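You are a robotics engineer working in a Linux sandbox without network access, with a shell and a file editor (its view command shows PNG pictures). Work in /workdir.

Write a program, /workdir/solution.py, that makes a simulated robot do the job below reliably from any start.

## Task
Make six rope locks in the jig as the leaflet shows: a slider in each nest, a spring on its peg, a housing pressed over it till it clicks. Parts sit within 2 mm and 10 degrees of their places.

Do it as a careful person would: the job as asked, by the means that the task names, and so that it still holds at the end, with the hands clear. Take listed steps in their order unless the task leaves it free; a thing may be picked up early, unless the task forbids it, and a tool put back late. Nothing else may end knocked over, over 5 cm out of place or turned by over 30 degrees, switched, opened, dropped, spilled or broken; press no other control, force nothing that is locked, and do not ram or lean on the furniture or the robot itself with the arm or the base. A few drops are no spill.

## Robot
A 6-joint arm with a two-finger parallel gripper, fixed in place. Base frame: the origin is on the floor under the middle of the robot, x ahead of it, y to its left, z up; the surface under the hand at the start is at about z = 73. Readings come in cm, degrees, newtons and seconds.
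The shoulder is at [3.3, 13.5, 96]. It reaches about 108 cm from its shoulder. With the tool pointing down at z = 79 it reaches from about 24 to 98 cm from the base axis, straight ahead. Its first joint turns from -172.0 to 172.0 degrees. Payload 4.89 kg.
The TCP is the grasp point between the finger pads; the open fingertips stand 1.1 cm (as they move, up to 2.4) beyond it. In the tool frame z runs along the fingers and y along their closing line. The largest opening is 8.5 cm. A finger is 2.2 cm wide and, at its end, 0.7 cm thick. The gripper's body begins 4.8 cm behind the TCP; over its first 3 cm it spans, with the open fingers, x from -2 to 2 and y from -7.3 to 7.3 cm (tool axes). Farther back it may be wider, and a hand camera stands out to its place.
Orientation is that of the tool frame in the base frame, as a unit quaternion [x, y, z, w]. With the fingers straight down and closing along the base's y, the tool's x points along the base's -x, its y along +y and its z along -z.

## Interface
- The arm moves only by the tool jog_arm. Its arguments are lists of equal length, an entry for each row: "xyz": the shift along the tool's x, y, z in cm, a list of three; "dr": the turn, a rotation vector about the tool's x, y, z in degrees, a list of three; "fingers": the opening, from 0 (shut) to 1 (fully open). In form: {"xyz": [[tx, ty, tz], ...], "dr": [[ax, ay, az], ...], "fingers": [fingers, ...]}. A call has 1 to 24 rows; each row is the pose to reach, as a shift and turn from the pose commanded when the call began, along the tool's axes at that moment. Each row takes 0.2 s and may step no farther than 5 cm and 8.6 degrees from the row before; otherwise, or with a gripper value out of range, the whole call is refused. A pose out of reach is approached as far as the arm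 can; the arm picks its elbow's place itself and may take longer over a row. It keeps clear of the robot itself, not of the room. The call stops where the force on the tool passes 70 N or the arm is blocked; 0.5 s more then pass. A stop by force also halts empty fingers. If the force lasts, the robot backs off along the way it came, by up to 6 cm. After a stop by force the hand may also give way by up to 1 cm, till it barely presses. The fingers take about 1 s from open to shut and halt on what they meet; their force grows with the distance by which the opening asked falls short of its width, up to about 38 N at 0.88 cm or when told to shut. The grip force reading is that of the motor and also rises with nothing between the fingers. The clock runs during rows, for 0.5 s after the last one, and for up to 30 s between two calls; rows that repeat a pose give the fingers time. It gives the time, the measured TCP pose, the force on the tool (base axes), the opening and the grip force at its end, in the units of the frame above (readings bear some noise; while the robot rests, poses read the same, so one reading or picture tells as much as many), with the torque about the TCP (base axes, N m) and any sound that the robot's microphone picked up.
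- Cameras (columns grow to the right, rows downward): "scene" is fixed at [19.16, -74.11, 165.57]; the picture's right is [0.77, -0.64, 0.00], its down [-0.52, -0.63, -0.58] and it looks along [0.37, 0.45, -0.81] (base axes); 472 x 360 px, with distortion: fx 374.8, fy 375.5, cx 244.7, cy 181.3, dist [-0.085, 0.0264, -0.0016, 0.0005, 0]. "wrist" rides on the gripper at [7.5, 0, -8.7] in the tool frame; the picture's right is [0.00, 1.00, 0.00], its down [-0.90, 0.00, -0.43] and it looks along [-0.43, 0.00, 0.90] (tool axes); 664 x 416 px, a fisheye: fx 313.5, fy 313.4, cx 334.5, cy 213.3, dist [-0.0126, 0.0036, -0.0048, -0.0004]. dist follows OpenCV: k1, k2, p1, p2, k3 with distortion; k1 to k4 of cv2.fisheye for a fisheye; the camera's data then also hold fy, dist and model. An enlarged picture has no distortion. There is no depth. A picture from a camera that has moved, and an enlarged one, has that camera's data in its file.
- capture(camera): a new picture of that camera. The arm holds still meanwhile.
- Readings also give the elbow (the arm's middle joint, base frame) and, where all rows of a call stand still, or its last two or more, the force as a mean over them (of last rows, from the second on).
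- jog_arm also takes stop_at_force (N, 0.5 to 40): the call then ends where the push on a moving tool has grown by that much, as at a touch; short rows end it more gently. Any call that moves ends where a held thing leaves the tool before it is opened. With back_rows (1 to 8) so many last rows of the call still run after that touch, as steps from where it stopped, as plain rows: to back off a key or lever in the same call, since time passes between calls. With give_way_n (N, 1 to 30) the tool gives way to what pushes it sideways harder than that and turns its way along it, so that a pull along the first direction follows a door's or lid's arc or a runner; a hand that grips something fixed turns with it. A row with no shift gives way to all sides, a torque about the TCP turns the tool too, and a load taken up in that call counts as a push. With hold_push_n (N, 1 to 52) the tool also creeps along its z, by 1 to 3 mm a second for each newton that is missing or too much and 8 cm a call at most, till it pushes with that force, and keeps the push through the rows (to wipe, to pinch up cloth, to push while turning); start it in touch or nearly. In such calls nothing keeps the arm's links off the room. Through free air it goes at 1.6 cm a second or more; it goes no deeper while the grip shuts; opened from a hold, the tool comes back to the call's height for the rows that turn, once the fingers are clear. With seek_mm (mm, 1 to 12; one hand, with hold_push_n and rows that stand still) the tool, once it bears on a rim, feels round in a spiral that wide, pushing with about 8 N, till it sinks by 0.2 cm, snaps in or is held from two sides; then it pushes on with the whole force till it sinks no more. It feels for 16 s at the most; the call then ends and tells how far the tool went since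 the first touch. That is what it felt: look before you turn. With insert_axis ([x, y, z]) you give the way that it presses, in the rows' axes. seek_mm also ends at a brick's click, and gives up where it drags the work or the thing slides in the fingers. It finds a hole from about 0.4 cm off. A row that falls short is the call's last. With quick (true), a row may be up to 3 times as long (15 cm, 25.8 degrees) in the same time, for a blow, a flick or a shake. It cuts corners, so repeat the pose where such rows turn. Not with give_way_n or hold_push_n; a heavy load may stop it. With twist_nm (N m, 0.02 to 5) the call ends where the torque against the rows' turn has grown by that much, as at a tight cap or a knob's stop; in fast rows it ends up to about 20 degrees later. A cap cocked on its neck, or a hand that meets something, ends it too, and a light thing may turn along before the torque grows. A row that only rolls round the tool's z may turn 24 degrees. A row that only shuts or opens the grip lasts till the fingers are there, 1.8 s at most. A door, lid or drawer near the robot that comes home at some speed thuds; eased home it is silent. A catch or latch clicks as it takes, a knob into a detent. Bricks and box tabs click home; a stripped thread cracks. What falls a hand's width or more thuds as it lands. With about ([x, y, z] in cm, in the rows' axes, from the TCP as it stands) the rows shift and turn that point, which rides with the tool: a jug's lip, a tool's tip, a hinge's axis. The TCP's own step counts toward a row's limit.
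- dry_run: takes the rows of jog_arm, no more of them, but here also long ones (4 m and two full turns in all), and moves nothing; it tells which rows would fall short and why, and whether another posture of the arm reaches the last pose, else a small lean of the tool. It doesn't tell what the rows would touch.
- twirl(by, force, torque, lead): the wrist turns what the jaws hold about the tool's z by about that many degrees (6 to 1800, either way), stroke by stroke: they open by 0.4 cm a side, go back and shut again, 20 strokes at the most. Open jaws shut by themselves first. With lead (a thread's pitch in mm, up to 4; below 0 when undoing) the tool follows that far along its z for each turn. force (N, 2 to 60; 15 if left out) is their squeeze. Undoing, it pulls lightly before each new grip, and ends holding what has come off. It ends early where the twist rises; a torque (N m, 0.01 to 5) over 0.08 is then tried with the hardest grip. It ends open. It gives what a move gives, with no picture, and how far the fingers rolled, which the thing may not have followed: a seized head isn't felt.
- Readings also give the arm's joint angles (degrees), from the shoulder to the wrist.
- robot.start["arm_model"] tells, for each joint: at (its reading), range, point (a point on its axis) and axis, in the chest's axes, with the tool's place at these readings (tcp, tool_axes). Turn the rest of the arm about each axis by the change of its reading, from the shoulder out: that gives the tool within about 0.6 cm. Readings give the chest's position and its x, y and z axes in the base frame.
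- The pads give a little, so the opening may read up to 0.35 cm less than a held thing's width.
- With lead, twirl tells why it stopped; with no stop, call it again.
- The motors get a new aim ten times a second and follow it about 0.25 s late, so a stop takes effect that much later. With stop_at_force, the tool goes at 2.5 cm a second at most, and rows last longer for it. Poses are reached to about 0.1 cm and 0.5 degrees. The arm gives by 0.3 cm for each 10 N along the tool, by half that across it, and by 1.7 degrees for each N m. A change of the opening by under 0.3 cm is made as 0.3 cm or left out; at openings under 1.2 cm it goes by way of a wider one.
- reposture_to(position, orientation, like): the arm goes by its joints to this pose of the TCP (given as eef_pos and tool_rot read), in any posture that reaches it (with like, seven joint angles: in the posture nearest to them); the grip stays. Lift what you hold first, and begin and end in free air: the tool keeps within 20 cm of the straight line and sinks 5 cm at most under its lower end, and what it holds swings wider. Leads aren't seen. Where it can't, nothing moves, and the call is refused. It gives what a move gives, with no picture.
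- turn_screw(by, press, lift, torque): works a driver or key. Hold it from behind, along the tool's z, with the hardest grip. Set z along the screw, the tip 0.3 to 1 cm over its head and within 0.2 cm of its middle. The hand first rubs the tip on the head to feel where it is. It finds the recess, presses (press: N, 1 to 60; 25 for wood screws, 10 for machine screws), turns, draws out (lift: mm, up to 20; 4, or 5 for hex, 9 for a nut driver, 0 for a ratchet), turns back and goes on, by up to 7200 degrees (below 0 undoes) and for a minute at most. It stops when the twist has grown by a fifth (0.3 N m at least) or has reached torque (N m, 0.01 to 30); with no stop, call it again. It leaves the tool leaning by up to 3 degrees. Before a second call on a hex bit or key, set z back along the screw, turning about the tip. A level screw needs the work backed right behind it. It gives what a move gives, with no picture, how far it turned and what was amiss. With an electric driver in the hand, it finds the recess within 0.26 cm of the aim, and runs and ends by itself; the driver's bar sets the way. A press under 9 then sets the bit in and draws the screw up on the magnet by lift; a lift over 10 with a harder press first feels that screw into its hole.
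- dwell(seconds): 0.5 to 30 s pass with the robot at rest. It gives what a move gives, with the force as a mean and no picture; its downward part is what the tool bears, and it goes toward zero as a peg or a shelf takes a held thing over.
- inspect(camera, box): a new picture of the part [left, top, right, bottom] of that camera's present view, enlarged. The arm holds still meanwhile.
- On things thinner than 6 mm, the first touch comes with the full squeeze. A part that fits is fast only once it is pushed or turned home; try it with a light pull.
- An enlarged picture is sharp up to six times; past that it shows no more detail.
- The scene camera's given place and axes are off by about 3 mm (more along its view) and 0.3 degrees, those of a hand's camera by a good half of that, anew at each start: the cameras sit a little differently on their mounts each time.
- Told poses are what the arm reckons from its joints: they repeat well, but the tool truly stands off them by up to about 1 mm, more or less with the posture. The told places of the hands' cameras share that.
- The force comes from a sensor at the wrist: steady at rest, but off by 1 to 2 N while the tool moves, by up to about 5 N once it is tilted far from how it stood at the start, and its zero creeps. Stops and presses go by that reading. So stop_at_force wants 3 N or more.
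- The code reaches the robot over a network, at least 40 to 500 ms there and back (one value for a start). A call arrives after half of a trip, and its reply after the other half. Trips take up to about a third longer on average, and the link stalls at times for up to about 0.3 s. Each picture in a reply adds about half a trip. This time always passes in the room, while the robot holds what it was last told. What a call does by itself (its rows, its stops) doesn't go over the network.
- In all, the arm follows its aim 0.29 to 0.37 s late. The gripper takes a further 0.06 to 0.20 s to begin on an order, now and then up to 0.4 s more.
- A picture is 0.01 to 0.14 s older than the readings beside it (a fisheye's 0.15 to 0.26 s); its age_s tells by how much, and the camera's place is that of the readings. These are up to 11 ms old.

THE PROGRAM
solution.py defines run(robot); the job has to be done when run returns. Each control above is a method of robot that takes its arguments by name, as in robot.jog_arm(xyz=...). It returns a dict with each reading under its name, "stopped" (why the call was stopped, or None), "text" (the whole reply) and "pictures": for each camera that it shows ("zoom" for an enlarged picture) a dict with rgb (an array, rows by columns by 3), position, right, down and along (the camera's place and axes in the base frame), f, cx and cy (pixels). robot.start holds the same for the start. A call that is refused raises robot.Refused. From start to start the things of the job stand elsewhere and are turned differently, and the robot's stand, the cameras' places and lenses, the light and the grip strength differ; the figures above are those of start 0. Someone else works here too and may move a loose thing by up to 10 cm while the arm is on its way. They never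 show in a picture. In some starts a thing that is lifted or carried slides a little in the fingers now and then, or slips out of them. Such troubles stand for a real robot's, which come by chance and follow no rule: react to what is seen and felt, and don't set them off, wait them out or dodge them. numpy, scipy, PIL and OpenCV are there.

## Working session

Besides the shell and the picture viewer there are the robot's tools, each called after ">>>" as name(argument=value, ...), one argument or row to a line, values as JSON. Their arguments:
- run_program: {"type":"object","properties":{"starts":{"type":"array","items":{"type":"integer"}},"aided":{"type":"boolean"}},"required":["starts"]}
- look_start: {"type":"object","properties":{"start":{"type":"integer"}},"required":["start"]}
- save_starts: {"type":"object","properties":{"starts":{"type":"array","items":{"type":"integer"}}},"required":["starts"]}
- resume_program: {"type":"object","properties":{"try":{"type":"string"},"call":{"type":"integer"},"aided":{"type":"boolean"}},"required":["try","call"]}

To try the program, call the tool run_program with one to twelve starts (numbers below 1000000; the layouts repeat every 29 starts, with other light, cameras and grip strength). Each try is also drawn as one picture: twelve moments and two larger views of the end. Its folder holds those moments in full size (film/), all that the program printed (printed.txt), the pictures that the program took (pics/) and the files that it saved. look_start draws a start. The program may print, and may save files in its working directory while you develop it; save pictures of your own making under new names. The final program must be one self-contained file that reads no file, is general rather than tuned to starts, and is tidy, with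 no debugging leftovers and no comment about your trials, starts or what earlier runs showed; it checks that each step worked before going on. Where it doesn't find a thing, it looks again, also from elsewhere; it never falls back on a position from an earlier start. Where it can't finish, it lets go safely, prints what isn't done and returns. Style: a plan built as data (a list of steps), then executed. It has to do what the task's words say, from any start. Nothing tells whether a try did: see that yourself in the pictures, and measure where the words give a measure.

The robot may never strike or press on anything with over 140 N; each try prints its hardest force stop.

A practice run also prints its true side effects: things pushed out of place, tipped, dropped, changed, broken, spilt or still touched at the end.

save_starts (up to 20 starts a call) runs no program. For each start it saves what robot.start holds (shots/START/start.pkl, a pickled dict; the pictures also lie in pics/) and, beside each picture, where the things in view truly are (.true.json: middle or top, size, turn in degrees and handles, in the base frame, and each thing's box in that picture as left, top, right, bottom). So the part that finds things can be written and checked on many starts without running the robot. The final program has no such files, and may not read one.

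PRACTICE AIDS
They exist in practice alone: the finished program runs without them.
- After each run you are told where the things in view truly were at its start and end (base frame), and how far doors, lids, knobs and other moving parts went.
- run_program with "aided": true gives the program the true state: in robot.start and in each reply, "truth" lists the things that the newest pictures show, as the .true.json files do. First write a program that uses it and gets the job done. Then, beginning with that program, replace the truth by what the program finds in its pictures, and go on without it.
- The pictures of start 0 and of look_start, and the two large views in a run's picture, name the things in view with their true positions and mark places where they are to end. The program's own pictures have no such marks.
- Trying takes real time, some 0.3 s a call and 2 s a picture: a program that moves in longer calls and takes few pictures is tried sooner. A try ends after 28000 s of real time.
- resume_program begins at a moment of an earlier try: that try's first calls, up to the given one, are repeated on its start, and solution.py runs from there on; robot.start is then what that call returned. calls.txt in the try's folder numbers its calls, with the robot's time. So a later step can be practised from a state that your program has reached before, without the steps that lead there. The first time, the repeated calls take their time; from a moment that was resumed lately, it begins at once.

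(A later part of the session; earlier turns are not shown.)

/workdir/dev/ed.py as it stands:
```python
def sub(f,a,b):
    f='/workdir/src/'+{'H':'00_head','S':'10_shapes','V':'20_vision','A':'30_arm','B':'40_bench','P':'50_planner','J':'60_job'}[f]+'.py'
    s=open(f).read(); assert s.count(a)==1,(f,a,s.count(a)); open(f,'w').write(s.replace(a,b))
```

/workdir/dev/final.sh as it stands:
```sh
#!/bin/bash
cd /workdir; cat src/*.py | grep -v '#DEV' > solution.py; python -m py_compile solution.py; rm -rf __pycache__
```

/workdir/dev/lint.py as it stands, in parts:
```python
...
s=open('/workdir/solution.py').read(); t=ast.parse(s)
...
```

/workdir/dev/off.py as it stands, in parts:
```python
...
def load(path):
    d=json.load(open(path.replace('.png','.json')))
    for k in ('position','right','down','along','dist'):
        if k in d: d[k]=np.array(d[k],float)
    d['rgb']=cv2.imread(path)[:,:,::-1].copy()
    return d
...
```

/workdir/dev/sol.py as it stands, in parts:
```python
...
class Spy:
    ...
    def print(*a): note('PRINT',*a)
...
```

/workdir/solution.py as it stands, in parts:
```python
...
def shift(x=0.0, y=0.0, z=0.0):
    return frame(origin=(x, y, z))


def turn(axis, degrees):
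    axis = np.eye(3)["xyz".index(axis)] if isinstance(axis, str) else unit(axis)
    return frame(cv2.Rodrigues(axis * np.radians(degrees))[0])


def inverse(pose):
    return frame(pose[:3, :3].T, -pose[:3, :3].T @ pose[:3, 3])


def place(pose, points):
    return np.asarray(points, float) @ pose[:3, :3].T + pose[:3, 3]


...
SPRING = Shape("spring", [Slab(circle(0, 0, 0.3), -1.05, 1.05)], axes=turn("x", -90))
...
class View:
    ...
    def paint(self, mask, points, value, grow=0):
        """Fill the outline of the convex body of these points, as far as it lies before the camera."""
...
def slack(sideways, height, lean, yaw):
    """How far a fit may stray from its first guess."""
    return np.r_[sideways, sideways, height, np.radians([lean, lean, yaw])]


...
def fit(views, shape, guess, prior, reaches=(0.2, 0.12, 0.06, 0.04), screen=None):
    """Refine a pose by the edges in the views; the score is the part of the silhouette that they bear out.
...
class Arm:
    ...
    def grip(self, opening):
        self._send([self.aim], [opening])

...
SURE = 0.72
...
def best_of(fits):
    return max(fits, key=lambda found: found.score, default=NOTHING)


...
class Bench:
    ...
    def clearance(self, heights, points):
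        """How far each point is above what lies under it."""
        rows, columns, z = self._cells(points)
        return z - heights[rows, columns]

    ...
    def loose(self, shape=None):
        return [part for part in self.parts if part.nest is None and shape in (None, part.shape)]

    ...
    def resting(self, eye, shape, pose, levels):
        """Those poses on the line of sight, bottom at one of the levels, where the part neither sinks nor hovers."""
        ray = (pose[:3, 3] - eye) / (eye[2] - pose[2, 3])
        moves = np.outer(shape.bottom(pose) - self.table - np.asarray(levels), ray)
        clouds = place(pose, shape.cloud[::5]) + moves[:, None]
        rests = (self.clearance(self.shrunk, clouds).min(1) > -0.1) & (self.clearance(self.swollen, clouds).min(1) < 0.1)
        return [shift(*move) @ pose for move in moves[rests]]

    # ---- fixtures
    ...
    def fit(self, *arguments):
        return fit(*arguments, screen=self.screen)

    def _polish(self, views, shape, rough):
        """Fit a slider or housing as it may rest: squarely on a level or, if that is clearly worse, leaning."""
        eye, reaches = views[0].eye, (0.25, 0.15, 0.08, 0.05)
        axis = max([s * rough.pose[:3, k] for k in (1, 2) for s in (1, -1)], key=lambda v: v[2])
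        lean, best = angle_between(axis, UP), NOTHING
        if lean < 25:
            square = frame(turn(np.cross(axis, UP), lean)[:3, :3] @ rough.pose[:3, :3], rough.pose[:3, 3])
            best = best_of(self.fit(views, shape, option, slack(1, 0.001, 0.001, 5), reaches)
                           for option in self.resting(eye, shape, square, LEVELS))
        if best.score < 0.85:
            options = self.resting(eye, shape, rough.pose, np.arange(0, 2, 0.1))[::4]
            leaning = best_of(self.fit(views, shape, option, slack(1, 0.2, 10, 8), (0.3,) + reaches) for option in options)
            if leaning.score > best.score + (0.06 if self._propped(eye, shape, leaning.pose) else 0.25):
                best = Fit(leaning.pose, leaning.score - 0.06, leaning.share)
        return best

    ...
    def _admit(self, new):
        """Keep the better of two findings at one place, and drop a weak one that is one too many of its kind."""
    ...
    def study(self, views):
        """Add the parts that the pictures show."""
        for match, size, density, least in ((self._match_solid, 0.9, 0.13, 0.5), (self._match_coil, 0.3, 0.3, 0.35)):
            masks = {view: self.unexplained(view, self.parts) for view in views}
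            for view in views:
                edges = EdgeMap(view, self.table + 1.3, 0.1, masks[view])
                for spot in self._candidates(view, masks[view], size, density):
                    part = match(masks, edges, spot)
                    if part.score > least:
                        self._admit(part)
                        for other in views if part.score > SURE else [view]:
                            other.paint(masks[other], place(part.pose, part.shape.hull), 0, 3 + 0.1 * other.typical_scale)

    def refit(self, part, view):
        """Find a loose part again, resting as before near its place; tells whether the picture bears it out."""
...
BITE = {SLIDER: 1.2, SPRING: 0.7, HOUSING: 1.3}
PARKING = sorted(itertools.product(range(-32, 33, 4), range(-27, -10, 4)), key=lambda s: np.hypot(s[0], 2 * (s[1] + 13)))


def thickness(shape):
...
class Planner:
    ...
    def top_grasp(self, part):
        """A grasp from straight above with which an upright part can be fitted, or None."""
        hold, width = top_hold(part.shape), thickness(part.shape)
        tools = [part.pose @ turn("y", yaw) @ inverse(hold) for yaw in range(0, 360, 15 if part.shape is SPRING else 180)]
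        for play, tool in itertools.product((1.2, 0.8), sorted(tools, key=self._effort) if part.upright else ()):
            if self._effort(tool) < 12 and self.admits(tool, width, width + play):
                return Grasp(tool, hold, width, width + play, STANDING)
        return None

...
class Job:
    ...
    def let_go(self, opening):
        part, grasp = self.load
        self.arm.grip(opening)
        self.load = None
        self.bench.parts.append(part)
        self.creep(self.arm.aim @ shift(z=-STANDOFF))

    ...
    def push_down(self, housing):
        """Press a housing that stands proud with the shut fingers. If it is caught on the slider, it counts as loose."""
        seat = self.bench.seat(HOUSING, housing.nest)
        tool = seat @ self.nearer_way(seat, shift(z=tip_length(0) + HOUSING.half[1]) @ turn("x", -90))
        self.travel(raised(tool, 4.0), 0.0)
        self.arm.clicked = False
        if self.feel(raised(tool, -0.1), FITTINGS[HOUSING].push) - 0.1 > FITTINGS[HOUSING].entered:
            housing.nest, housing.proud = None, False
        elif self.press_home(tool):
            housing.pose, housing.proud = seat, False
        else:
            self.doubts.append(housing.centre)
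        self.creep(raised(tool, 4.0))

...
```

```bash
cd /workdir/dev; python - <<'E'
from ed import sub
sub('B',"""        rests = (self.clearance(self.shrunk, clouds).min(1) > -0.1) & (self.clearance(self.swollen, clouds).min(1) < 0.1)
        return [shift(*move) @ pose for move in moves[rests]]
""","""        free = self.clearance(self.shrunk, clouds).min(1) > -0.1
        borne = self.clearance(self.swollen, clouds).min(1) < 0.1
        return [shift(*move) @ pose for move in moves[free & borne]]
""")
sub('B',"""            leaning = best_of(self.fit(views, shape, option, slack(1, 0.2, 10, 8), (0.3,) + reaches) for option in options)
""","""            leaning = best_of(self.fit(views, shape, option, slack(1, 0.2, 10, 8), (0.3,) + reaches)
                              for option in options)
""")
sub('B',"""                        self._admit(part)
                        for other in views if part.score > SURE else [view]:
                            other.paint(masks[other], place(part.pose, part.shape.hull), 0, 3 + 0.1 * other.typical_scale)
""","""                        self._admit(part)
                        hull = place(part.pose, part.shape.hull)
                        for other in views if part.score > SURE else [view]:
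                            other.paint(masks[other], hull, 0, 3 + 0.1 * other.typical_scale)
""")
sub('P',"""PARKING = sorted(itertools.product(range(-32, 33, 4), range(-27, -10, 4)), key=lambda s: np.hypot(s[0], 2 * (s[1] + 13)))
""","""PARKING = sorted(itertools.product(range(-32, 33, 4), range(-27, -10, 4)),
                 key=lambda spot: np.hypot(spot[0], 2 * (spot[1] + 13)))
""")
sub('P',"""        tools = [part.pose @ turn("y", yaw) @ inverse(hold) for yaw in range(0, 360, 15 if part.shape is SPRING else 180)]
""","""        yaws = range(0, 360, 15 if part.shape is SPRING else 180)
        tools = [part.pose @ turn("y", yaw) @ inverse(hold) for yaw in yaws]
""")
sub('J','''"""Press a housing that stands proud with the shut fingers. If it is caught on the slider, it counts as loose."""''','''"""Press a proud housing with the shut fingers. If it is caught on the slider, it counts as loose."""''')
sub('J',"""        part, grasp = self.load
        self.arm.grip(opening)
        self.load = None
        self.bench.parts.append(part)
""","""        self.arm.grip(opening)
        self.bench.parts.append(self.load[0])
        self.load = None
""")
E
bash final.sh; python lint.py; cd /workdir; python -c "
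import solution" && rm -rf __pycache__; md5sum solution.py; cp solution.py dev/final_v1.py
```

```text
once: []
undefined: set()
1808 lines []
335292a29e8cd31dac866a338af16581  solution.py
```

>>> run_program(
  starts=[20,21,22,23,24],
)

```text
start 20: the program ran to its end; ended at 1682 s after 654 calls; force stops 0; side effects: none; picture: runs/028_start20/film.png
truly, at the start (base frame, cm): rope lock slider middle [75.1, -58.6, 74.3], turned -174.0 degrees; rope lock spring middle [81.0, -59.7, 74.0], turned -137.0 degrees; rope lock slider middle [70.0, -69.9, 74.3], turned 152.0 degrees; rope lock spring middle [51.5, -51.4, 74.0], turned 139.0 degrees; rope lock slider middle [55.4, -59.3, 74.3], turned -90.0 degrees; rope lock spring middle [51.1, -59.0, 74.0], turned -27.0 degrees; rope lock slider middle [76.8, -22.3, 74.3], turned 62.0 degrees; rope lock slider middle [63.2, -58.0, 74.3], turned -89.0 degrees; rope lock spring middle [83.1, -67.2, 74.0], turned -51.0 degrees; rope lock slider middle [80.1, -40.1, 74.3], turned 160.0 degrees; rope lock spring middle [64.7, -31.6, 75.0], turned -144.0 degrees; rope lock housing middle [77.7, -35.9, 73.6], turned 0.0 degrees; rope lock housing middle [44.8, -19.2, 73.6], turned -152.0 degrees; rope lock housing middle [51.7, -7.8, 73.6], turned 161.0 degrees; rope lock housing middle [74.4, -17.6, 74.3], turned 43.0 degrees; rope lock housing middle [72.8, -10.3, 74.4], turned -36.0 degrees
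truly, at the end (base frame, cm): rope lock slider middle [65.2, -35.4, 75.3], turned -90.0 degrees; rope lock slider middle [65.2, -22.6, 75.3], turned 90.0 degrees; rope lock slider middle [65.2, -29.0, 75.3], turned -90.0 degrees; rope lock slider middle [70.8, -29.0, 75.3], turned 90.0 degrees; rope lock spring middle [77.1, -60.4, 73.3], turned 14.0 degrees; rope lock slider middle [70.8, -22.7, 75.3], turned -90.0 degrees; rope lock slider middle [70.8, -35.4, 75.3], turned 90.0 degrees; rope lock housing middle [70.8, -29.0, 76.3], turned 90.0 degrees; rope lock housing middle [70.8, -35.4, 76.3], turned 90.0 degrees; rope lock housing middle [65.2, -35.4, 76.3], turned 90.0 degrees; rope lock housing middle [70.8, -22.7, 76.3], turned -90.0 degrees; rope lock housing middle [65.2, -29.0, 76.3], turned 90.0 degrees; spring rack middle [68.0, -64.0, 73.9], turned -90.0 degrees; slider rack middle [71.9, -51.0, 73.9], turned -90.0 degrees; webbing roll middle [99.0, -60.0, 74.2], turned -90.0 degrees; webbing roll middle [90.0, -84.5, 74.2], turned -90.0 degrees
fit spring 6: the fingers did not close on the spring
fit spring 6: there is no way to take the spring
fit spring 6: there is no way to take the spring
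fit spring 6: there is no way to take the spring
fit spring 6: there is no way to take the spring
fit spring 6: there is no way to take the spring
fit spring 6: there is no way to take the spring
fit spring 6: there is no way to take the spring
fit spring 6: there is no way to take the spring
fit spring 6: there is no way to take the spring
fit housing 6: there is no way to take the spring
fit housing 6: there is no way to take the spring
fit housing 6: there is no way to take the spring
fit housing 6: there is no way to take the spring
fit housing 6: there is no way to take the spring
fit housing 6: there is no way to take the spring
fit housing 6: there is no way to take the spring
fit housing 6: there is no way to take the spring
fit housing 6: there is no way to take the spring
fit housing 6: there is no way to take the spring
complete lock 6: there is no way to take the spring
complete lock 6: there is no way to take the spring
complete lock 6: there is no way to take the spring
complete lock 6: there is no way to take the spring
complete lock 6: there is no way to take the spring
complete lock 6: there is no way to take the spring
complete lock 6: there is no way to take the spring
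complete lock 6: there is no way to take the spring
complete lock 6: there is no way to take the spring
complete lock 6: there is no way to take the spring
Not fitted: spring 6, housing 6

start 21: the program ran to its end; ended at 146 s after 59 calls; force stops 0; side effects: none; picture: runs/028_start21/film.png
truly, at the start (base frame, cm): rope lock slider middle [53.7, 50.2, 74.3], turned 138.0 degrees; rope lock spring middle [35.4, 65.2, 75.0], turned -79.0 degrees; rope lock slider middle [76.6, 77.8, 74.3], turned 37.0 degrees; rope lock slider middle [37.5, 80.3, 74.3], turned -11.0 degrees; rope lock spring middle [39.1, 75.4, 74.0], turned -131.0 degrees; rope lock slider middle [37.7, 57.5, 74.3], turned -107.0 degrees; rope lock slider middle [25.5, 68.4, 75.3], turned -172.0 degrees; rope lock spring middle [48.5, 82.7, 74.0], turned -139.0 degrees; rope lock slider middle [76.4, 55.8, 74.3], turned -179.0 degrees; rope lock housing middle [23.2, 78.7, 73.6], turned 91.0 degrees; rope lock housing middle [0.0, 81.1, 73.6], turned -51.0 degrees; rope lock housing middle [30.4, 55.6, 73.6], turned -158.0 degrees; rope lock housing middle [8.0, 87.4, 73.6], turned -68.0 degrees; rope lock housing middle [11.5, 73.4, 74.6], turned 120.0 degrees; rope lock housing middle [29.3, 79.1, 73.6], turned -140.0 degrees; housing rack middle [6.4, 65.2, 73.9], turned -7.0 degrees
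truly, at the end (base frame, cm): rope lock slider middle [53.7, 50.2, 74.3], turned 138.0 degrees; rope lock spring middle [35.4, 65.2, 75.0], turned -79.0 degrees; rope lock slider middle [76.6, 77.8, 74.3], turned 37.0 degrees; rope lock spring middle [63.8, 78.2, 74.0], turned 24.0 degrees; rope lock slider middle [37.5, 80.3, 74.3], turned -11.0 degrees; rope lock spring middle [39.1, 75.4, 74.0], turned -131.0 degrees; rope lock slider middle [37.7, 57.5, 74.3], turned -107.0 degrees; rope lock spring middle [45.1, 51.0, 74.0], turned 94.0 degrees; rope lock slider middle [25.5, 68.4, 75.3], turned -172.0 degrees; rope lock spring middle [48.5, 82.7, 74.0], turned -139.0 degrees; rope lock housing middle [23.2, 78.7, 73.6], turned 91.0 degrees; rope lock housing middle [0.0, 81.1, 73.6], turned -51.0 degrees; rope lock housing middle [30.4, 55.6, 73.6], turned -158.0 degrees; rope lock housing middle [8.0, 87.4, 73.6], turned -68.0 degrees; rope lock housing middle [11.5, 73.4, 74.6], turned 120.0 degrees; rope lock housing middle [29.3, 79.1, 73.6], turned -140.0 degrees
find the parts: the move ended early: the pose is out of reach
find the parts: the move ended early: the pose is out of reach
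find the parts: the move ended early: the pose is out of reach
find the parts: the move ended early: the pose is out of reach
find the parts: the move ended early: the pose is out of reach
find the parts: the move ended early: the pose is out of reach
find the parts: the move ended early: the pose is out of reach
find the parts: the move ended early: the pose is out of reach
find the parts: the move ended early: the pose is out of reach
find the parts: the move ended early: the pose is out of reach
Not fitted: slider 1, slider 2, slider 3, slider 4, slider 5, slider 6, spring 1, spring 2, spring 3, spring 4, spring 5, spring 6, housing 1, housing 2, housing 3, housing 4, housing 5, housing 6

start 22: the program ran to its end; ended at 1230 s after 531 calls; force stops 0; side effects: none; picture: runs/028_start22/film.png
truly, at the start (base frame, cm): rope lock slider middle [80.6, -64.0, 74.3], turned 59.0 degrees; rope lock slider middle [70.2, -48.8, 74.3], turned 5.0 degrees; rope lock spring middle [56.1, -63.7, 74.0], turned -2.0 degrees; rope lock slider middle [68.1, -73.2, 74.3], turned 2.0 degrees; rope lock slider middle [57.5, -31.7, 74.3], turned 121.0 degrees; rope lock slider middle [64.7, -25.7, 74.3], turned 108.0 degrees; rope lock slider middle [73.2, -51.4, 75.5], turned -99.0 degrees; rope lock housing middle [57.0, -24.5, 73.6], turned 170.0 degrees; rope lock housing middle [85.8, -41.4, 73.6], turned 113.0 degrees; rope lock housing middle [89.7, -5.6, 73.6], turned 16.0 degrees; rope lock housing middle [55.0, -38.9, 73.6], turned 133.0 degrees; rope lock housing middle [63.4, -32.1, 73.6], turned -5.0 degrees; rope lock housing middle [86.8, -30.6, 73.6], turned 14.0 degrees
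truly, at the end (base frame, cm): rope lock spring middle [70.2, -27.7, 76.4], turned -90.0 degrees; rope lock slider middle [70.2, -27.7, 75.3], turned -90.0 degrees; rope lock slider middle [75.8, -27.5, 75.3], turned 90.0 degrees; rope lock spring middle [75.8, -27.5, 76.4], turned -108.0 degrees; rope lock housing middle [75.8, -34.1, 76.3], turned 90.0 degrees; rope lock housing middle [70.2, -34.1, 76.3], turned -90.0 degrees; rope lock housing middle [70.2, -27.7, 76.3], turned -90.0 degrees; rope lock housing middle [75.8, -40.4, 76.3], turned -90.0 degrees; rope lock housing middle [70.2, -40.4, 76.3], turned 90.0 degrees; rope lock housing middle [75.8, -27.6, 76.3], turned 90.0 degrees; housing rack middle [73.0, -11.5, 73.9], turned -90.0 degrees; slider rack middle [71.3, -57.4, 73.9], turned -94.0 degrees; rope lock leaflet middle [101.0, -32.9, 86.3], turned -90.0 degrees; spring rack middle [73.0, -69.0, 73.9], turned -90.0 degrees
fit slider 5: the slider is not as it was seen before
Six rope locks are assembled.

start 23: the program ran to its end; ended at 1496 s after 582 calls; force stops 0; side effects: none; picture: runs/028_start23/film.png
truly, at the start (base frame, cm): rope lock slider middle [71.0, -25.4, 73.3], turned -52.0 degrees; rope lock slider middle [71.4, -41.1, 74.3], turned 26.0 degrees; rope lock slider middle [74.0, -71.9, 74.3], turned 165.0 degrees; rope lock slider middle [80.8, -64.1, 74.3], turned -49.0 degrees; rope lock slider middle [54.7, -38.8, 74.3], turned -125.0 degrees; rope lock slider middle [58.2, -73.3, 74.3], turned 125.0 degrees; rope lock housing middle [48.7, -16.5, 73.6], turned 90.0 degrees; rope lock housing middle [61.5, -17.8, 74.6], turned 180.0 degrees; rope lock housing middle [70.2, 4.3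, 73.6], turned -133.0 degrees; rope lock housing middle [49.1, -31.7, 73.6], turned 106.0 degrees; rope lock housing middle [73.3, -3.4, 74.8], turned -104.0 degrees; rope lock housing middle [67.7, -13.1, 74.8], turned -95.0 degrees; slider rack middle [63.0, -51.5, 73.9], turned -90.0 degrees
truly, at the end (base frame, cm): rope lock slider middle [65.8, -22.5, 75.3], turned 90.0 degrees; rope lock spring middle [65.9, -22.5, 76.4], turned -152.0 degrees; rope lock slider middle [60.2, -22.6, 75.3], turned -90.0 degrees; rope lock spring middle [60.2, -22.6, 76.4], turned -66.0 degrees; rope lock housing middle [65.8, -22.5, 76.3], turned -90.0 degrees; rope lock housing middle [65.8, -35.4, 76.3], turned 90.0 degrees; rope lock housing middle [60.2, -35.3, 76.3], turned -90.0 degrees; rope lock housing middle [60.2, -29.0, 76.3], turned 90.0 degrees; rope lock housing middle [60.2, -22.6, 76.3], turned 90.0 degrees; rope lock housing middle [65.8, -29.1, 76.3], turned 90.0 degrees; housing rack middle [65.2, -7.7, 73.9], turned -90.0 degrees; slider rack middle [63.0, -51.5, 73.9], turned -90.0 degrees; rope lock leaflet middle [91.1, -27.6, 86.3], turned -89.0 degrees; spring rack middle [67.0, -62.8, 73.9], turned -89.0 degrees
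fit slider 3: the move ended early: stopped in row 14: the held thing left the tool; the commanded pose is now the measured one
fit slider 5: the slider is not as it was seen before
fit slider 6: the slider is not as it was seen before
fit spring 4: the move ended early: stopped in row 6: the held thing left the tool; the commanded pose is now the measured one
fit spring 6: the move ended early: stopped in row 14: the held thing left the tool; the commanded pose is now the measured one
Six rope locks are assembled.

start 24: the program ran to its end; ended at 5099 s after 2282 calls; force stops 0; side effects: none; picture: runs/028_start24/film.png
truly, at the start (base frame, cm): rope lock slider middle [79.8, -44.9, 74.3], turned 138.0 degrees; rope lock slider middle [51.9, -48.2, 75.5], turned 102.0 degrees; rope lock slider middle [67.8, -35.7, 75.3], turned 25.0 degrees; rope lock slider middle [63.5, -31.0, 75.3], turned 169.0 degrees; rope lock slider middle [57.9, -31.7, 74.3], turned -147.0 degrees; rope lock slider middle [51.3, -59.0, 75.5], turned 64.0 degrees; rope lock housing middle [74.1, 0.7, 73.6], turned 16.0 degrees; rope lock housing middle [51.4, -20.4, 73.6], turned -140.0 degrees; rope lock housing middle [52.7, -32.0, 73.6], turned -109.0 degrees; rope lock housing middle [66.5, -22.8, 74.6], turned -74.0 degrees; rope lock housing middle [76.7, -7.3, 74.5], turned -125.0 degrees; rope lock housing middle [72.6, -20.3, 74.1], turned 64.0 degrees; slider rack middle [57.6, -54.5, 73.9], turned -109.0 degrees
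truly, at the end (base frame, cm): rope lock slider middle [65.2, -34.0, 75.3], turned -90.0 degrees; rope lock slider middle [53.0, -34.0, 74.3], turned 120.0 degrees; rope lock spring middle [65.3, -41.3, 75.0], turned -66.0 degrees; rope lock housing middle [65.2, -34.0, 76.3], turned -90.0 degrees; rope lock housing middle [70.8, -27.6, 76.3], turned 90.0 degrees; rope lock housing middle [70.8, -40.4, 76.3], turned -90.0 degrees; rope lock housing middle [70.8, -34.0, 76.3], turned -90.0 degrees; rope lock housing middle [65.2, -27.6, 76.3], turned 90.0 degrees; rope lock housing middle [72.6, -20.3, 74.1], turned 64.0 degrees; slider rack middle [57.6, -54.5, 73.9], turned -109.0 degrees; rope lock leaflet middle [94.7, -32.5, 86.3], turned -86.0 degrees; housing rack middle [68.0, -11.5, 73.9], turned -90.0 degrees; spring rack middle [70.6, -69.5, 73.9], turned -94.0 degrees
 is no free way
fit housing 5: there is no free way
fit housing 5: there is no free way
fit housing 5: there is no free way
fit housing 5: there is no free way
fit housing 5: there is no free way
fit housing 5: there is no free way
fit housing 5: there is no free way
fit housing 5: there is no free way
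fit housing 5: there is no free way
fit housing 6: there is no free way
fit housing 6: the move ended early: stopped in row 17: the held thing left the tool; the commanded pose is now the measured one
complete lock 4: the move ended early: stopped in row 8: the force on the tool changed by as much as was asked; the commanded pose now lies on the row's line, as far along as the tool got
complete lock 4: the move ended early: stopped in row 8: the force on the tool changed by as much as was asked; the commanded pose now lies on the row's line, as far along as the tool got
complete lock 4: the move ended early: stopped in row 8: the force on the tool changed by as much as was asked; the commanded pose now lies on the row's line, as far along as the tool got
complete lock 4: the move ended early: stopped in row 8: the force on the tool changed by as much as was asked; the commanded pose now lies on the row's line, as far along as the tool got
complete lock 4: the move ended early: stopped in row 8: the held thing left the tool; the commanded pose is now the measured one
complete lock 4: the move ended early: stopped in row 8: the force on the tool changed by as much as was asked; the commanded pose now lies on the row's line, as far along as the tool got
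complete lock 4: the move ended early: stopped in row 8: the force on the tool changed by as much as was asked; the commanded pose now lies on the row's line, as far along as the tool got
complete lock 4: the move ended early: stopped in row 8: the force on the tool changed by as much as was asked; the commanded pose now lies on the row's line, as far along as the tool got
complete lock 4: the move ended early: stopped in row 7: the force on the tool changed by as much as was asked; the commanded pose now lies on the row's line, as far along as the tool got
complete lock 4: the move ended early: stopped in row 8: the force on the tool changed by as much as was asked; the commanded pose now lies on the row's line, as far along as the tool got
complete lock 5: the move ended early: stopped in row 11: the held thing left the tool; the commanded pose is now the measured one
Not fitted: slider 4, spring 4, housing 4
```

View /workdir/runs/028_start21/film.png

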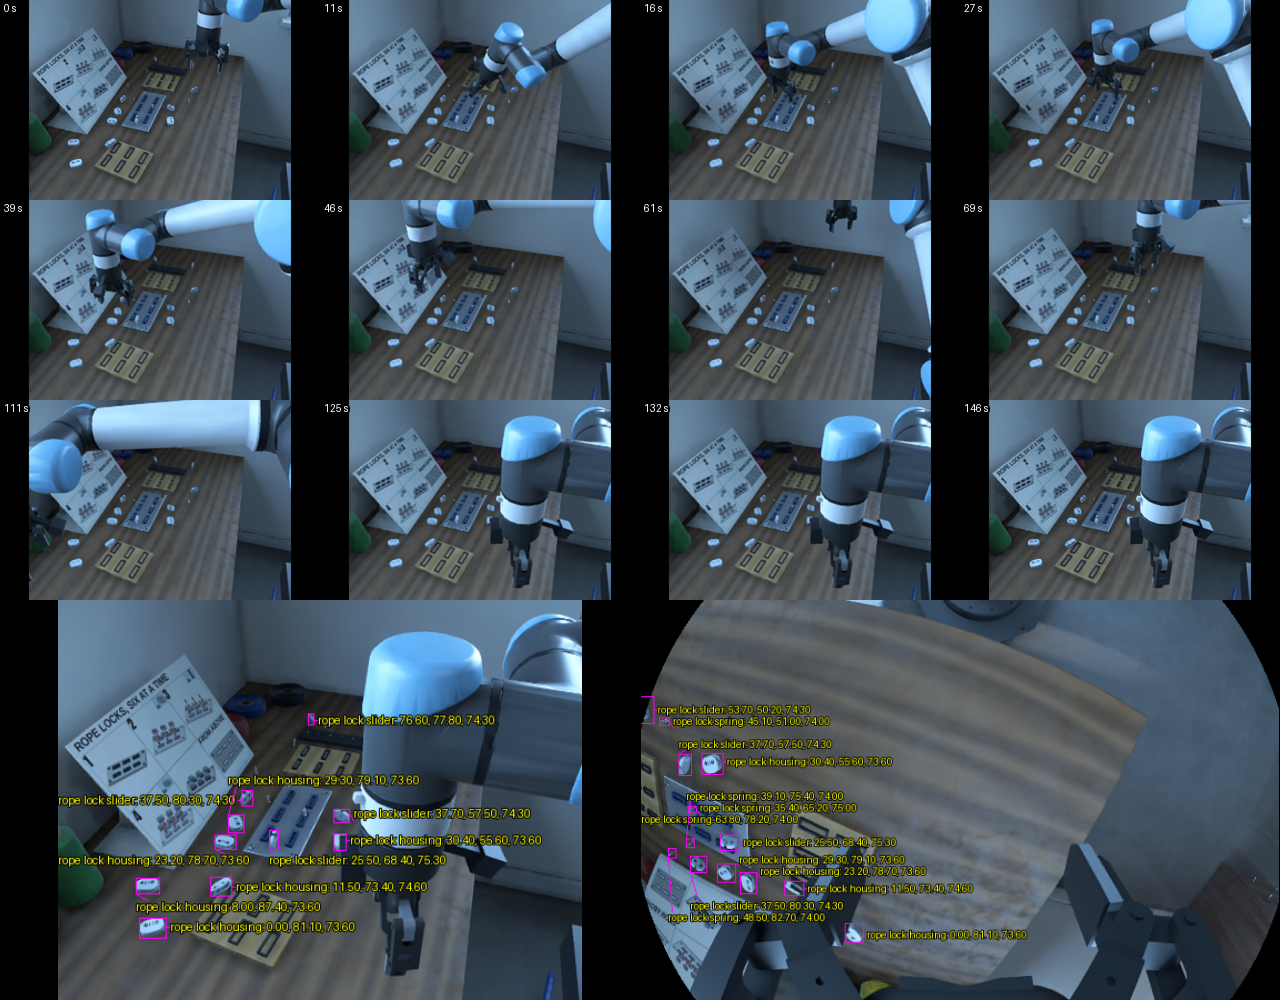

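```bash
cd /workdir; cat runs/028_start21/calls.txt | tr '\n' ';'; echo; ls runs/028_start21/pics | head -50 | tr '\n' ' '; echo; uniq -c runs/028_start24/printed.txt | cut -c1-130
```

```text
1 1.7 s jog_arm;2 5.5 s jog_arm;3 6.0 s inspect;4 10.8 s jog_arm;5 11.3 s inspect;6 16.1 s jog_arm;7 16.6 s inspect;8 21.6 s jog_arm;9 22.1 s inspect;10 26.9 s jog_arm;11 27.5 s inspect;12 32.2 s jog_arm;13 32.8 s inspect;14 38.6 s jog_arm;15 42.7 s jog_arm;16 43.3 s inspect;17 46.5 s jog_arm;18 46.9 s inspect;19 50.1 s jog_arm;20 50.7 s inspect;21 53.8 s jog_arm;22 54.4 s inspect;23 57.4 s jog_arm;24 57.9 s inspect;25 61.1 s jog_arm;26 61.6 s inspect;27 64.8 s jog_arm;28 65.4 s inspect;29 68.6 s jog_arm;30 69.1 s inspect;31 72.4 s jog_arm;32 72.9 s inspect;33 76.3 s jog_arm;34 76.8 s inspect;35 110.7 s jog_arm;36 111.2 s inspect;37 114.8 s jog_arm;38 115.3 s inspect;39 118.0 s jog_arm;40 119.6 s jog_arm;41 121.0 s jog_arm;42 122.3 s jog_arm;43 123.6 s jog_arm;44 125.0 s jog_arm;45 126.3 s jog_arm;46 127.6 s jog_arm;47 129.0 s jog_arm;48 130.2 s jog_arm;49 131.7 s jog_arm;50 133.1 s jog_arm;51 134.5 s jog_arm;52 135.9 s jog_arm;53 137.3 s jog_arm;54 138.6 s jog_arm;55 139.9 s jog_arm;56 141.3 s jog_arm;57 142.7 s jog_arm;58 144.4 s jog_arm;59 145.8 s jog_arm;
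000_scene.json 000_scene.png 000_wrist.json 000_wrist.png 004_zoom.json 004_zoom.png 007_zoom.json 007_zoom.png 010_zoom.json 010_zoom.png 013_zoom.json 013_zoom.png 016_zoom.json 016_zoom.png 019_zoom.json 019_zoom.png 023_zoom.json 023_zoom.png 026_zoom.json 026_zoom.png 028_zoom.json 028_zoom.png 031_zoom.json 031_zoom.png 033_zoom.json 033_zoom.png 036_zoom.json 036_zoom.png 038_zoom.json 038_zoom.png 041_zoom.json 041_zoom.png 043_zoom.json 043_zoom.png 046_zoom.json 046_zoom.png 049_zoom.json 049_zoom.png 051_zoom.json 051_zoom.png 
     10 fit slider 4: the move ended early: stopped in row 8: the force on the tool changed by as much as was asked; the commanded
      1 fit slider 6: the slider has slid in the fingers
      1 fit spring 3: the move ended early: stopped in row 7: the held thing left the tool; the commanded pose is now the measured
      7 fit spring 4: the move ended early: stopped in row 8: the force on the tool changed by as much as was asked; the commanded
      1 fit spring 4: the move ended early: stopped in row 20: the held thing left the tool; the commanded pose is now the measure
      1 fit spring 4: the move ended early: stopped in row 7: the force on the tool changed by as much as was asked; the commanded
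      1 fit spring 4: the move ended early: stopped in row 8: the force on the tool changed by as much as was asked; the commanded
      1 fit housing 4: the move ended early: stopped in row 8: the force on the tool changed by as much as was asked; the commande
      1 fit housing 4: the spring is not as it was seen before
      1 fit housing 4: the slider has slid in the fingers
      1 fit housing 4: the move ended early: stopped in row 8: the force on the tool changed by as much as was asked; the commande
      6 fit housing 4: there is no free way
     10 fit housing 5: there is no free way
      1 fit housing 6: there is no free way
      1 fit housing 6: the move ended early: stopped in row 17: the held thing left the tool; the commanded pose is now the measur
      4 complete lock 4: the move ended early: stopped in row 8: the force on the tool changed by as much as was asked; the comman
      1 complete lock 4: the move ended early: stopped in row 8: the held thing left the tool; the commanded pose is now the measu
      3 complete lock 4: the move ended early: stopped in row 8: the force on the tool changed by as much as was asked; the comman
      1 complete lock 4: the move ended early: stopped in row 7: the force on the tool changed by as much as was asked; the comman
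      1 complete lock 4: the move ended early: stopped in row 8: the force on the tool changed by as much as was asked; the comman
      1 complete lock 5: the move ended early: stopped in row 11: the held thing left the tool; the commanded pose is now the meas
      1 Not fitted: slider 4, spring 4, housing 4
```

View /workdir/runs/028_start24/film.png

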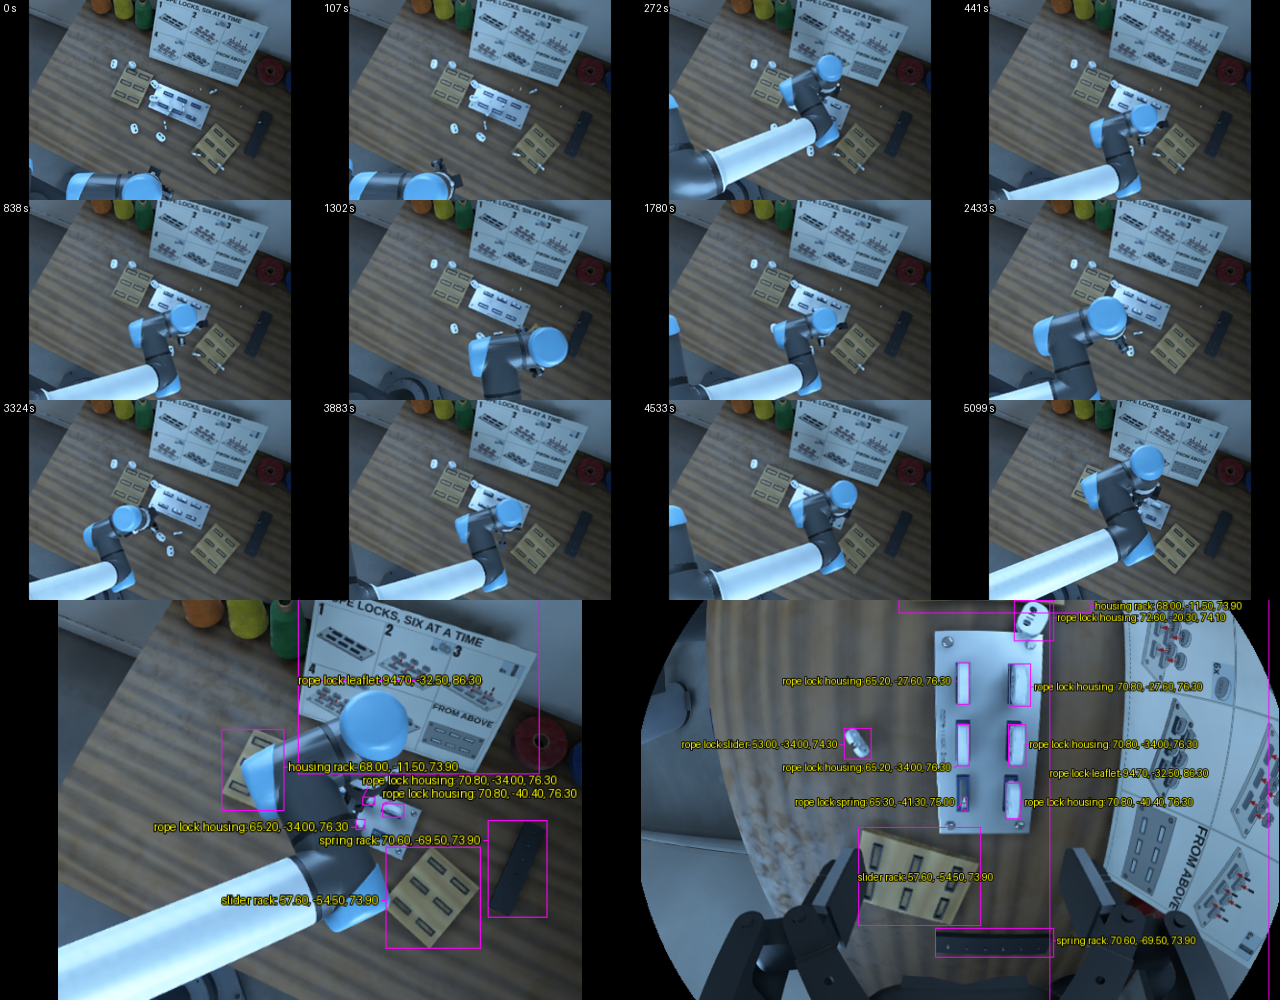

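View /workdir/runs/028_start20/film.png

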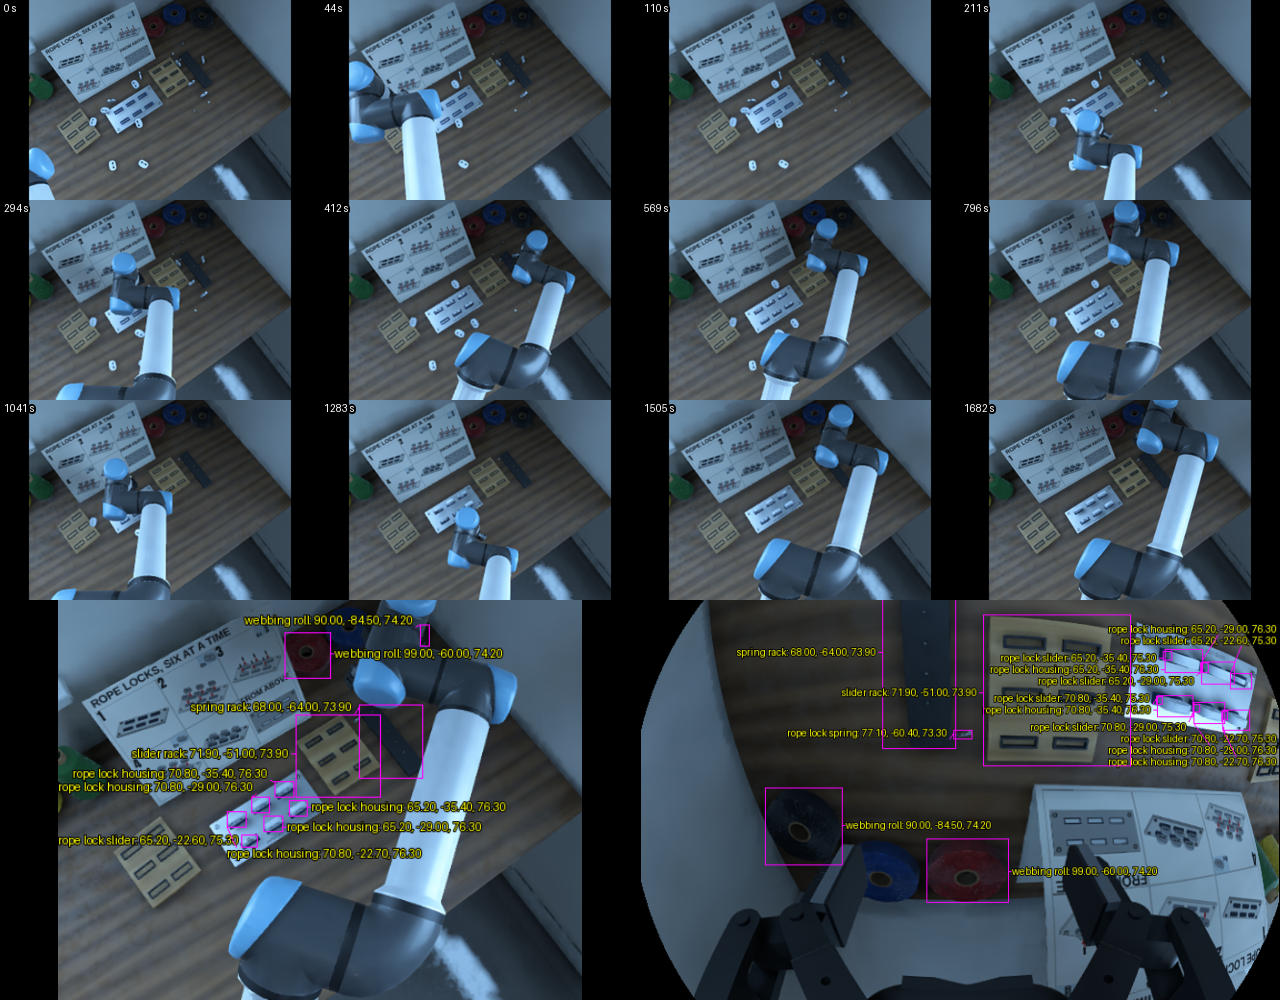

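```bash
cd /workdir; python - <<'E'
import cv2,glob,numpy as np
fs=sorted(glob.glob('runs/028_start24/pics/*_zoom.png'),key=lambda f:int(f.split('/')[-1].split('_')[0]))
print(len(fs),[cv2.imread(f).shape for f in fs[:8]])
ims=[cv2.resize(cv2.imread(f),(640,640),interpolation=cv2.INTER_AREA) for f in fs[1:7]]
cv2.imwrite('dev/o.png',np.vstack([np.hstack(ims[:3]),np.hstack(ims[3:])]))
E
```

```text
800 [(664, 664, 3), (664, 664, 3), (664, 664, 3), (664, 664, 3), (664, 664, 3), (664, 664, 3), (664, 664, 3), (664, 664, 3)]
```

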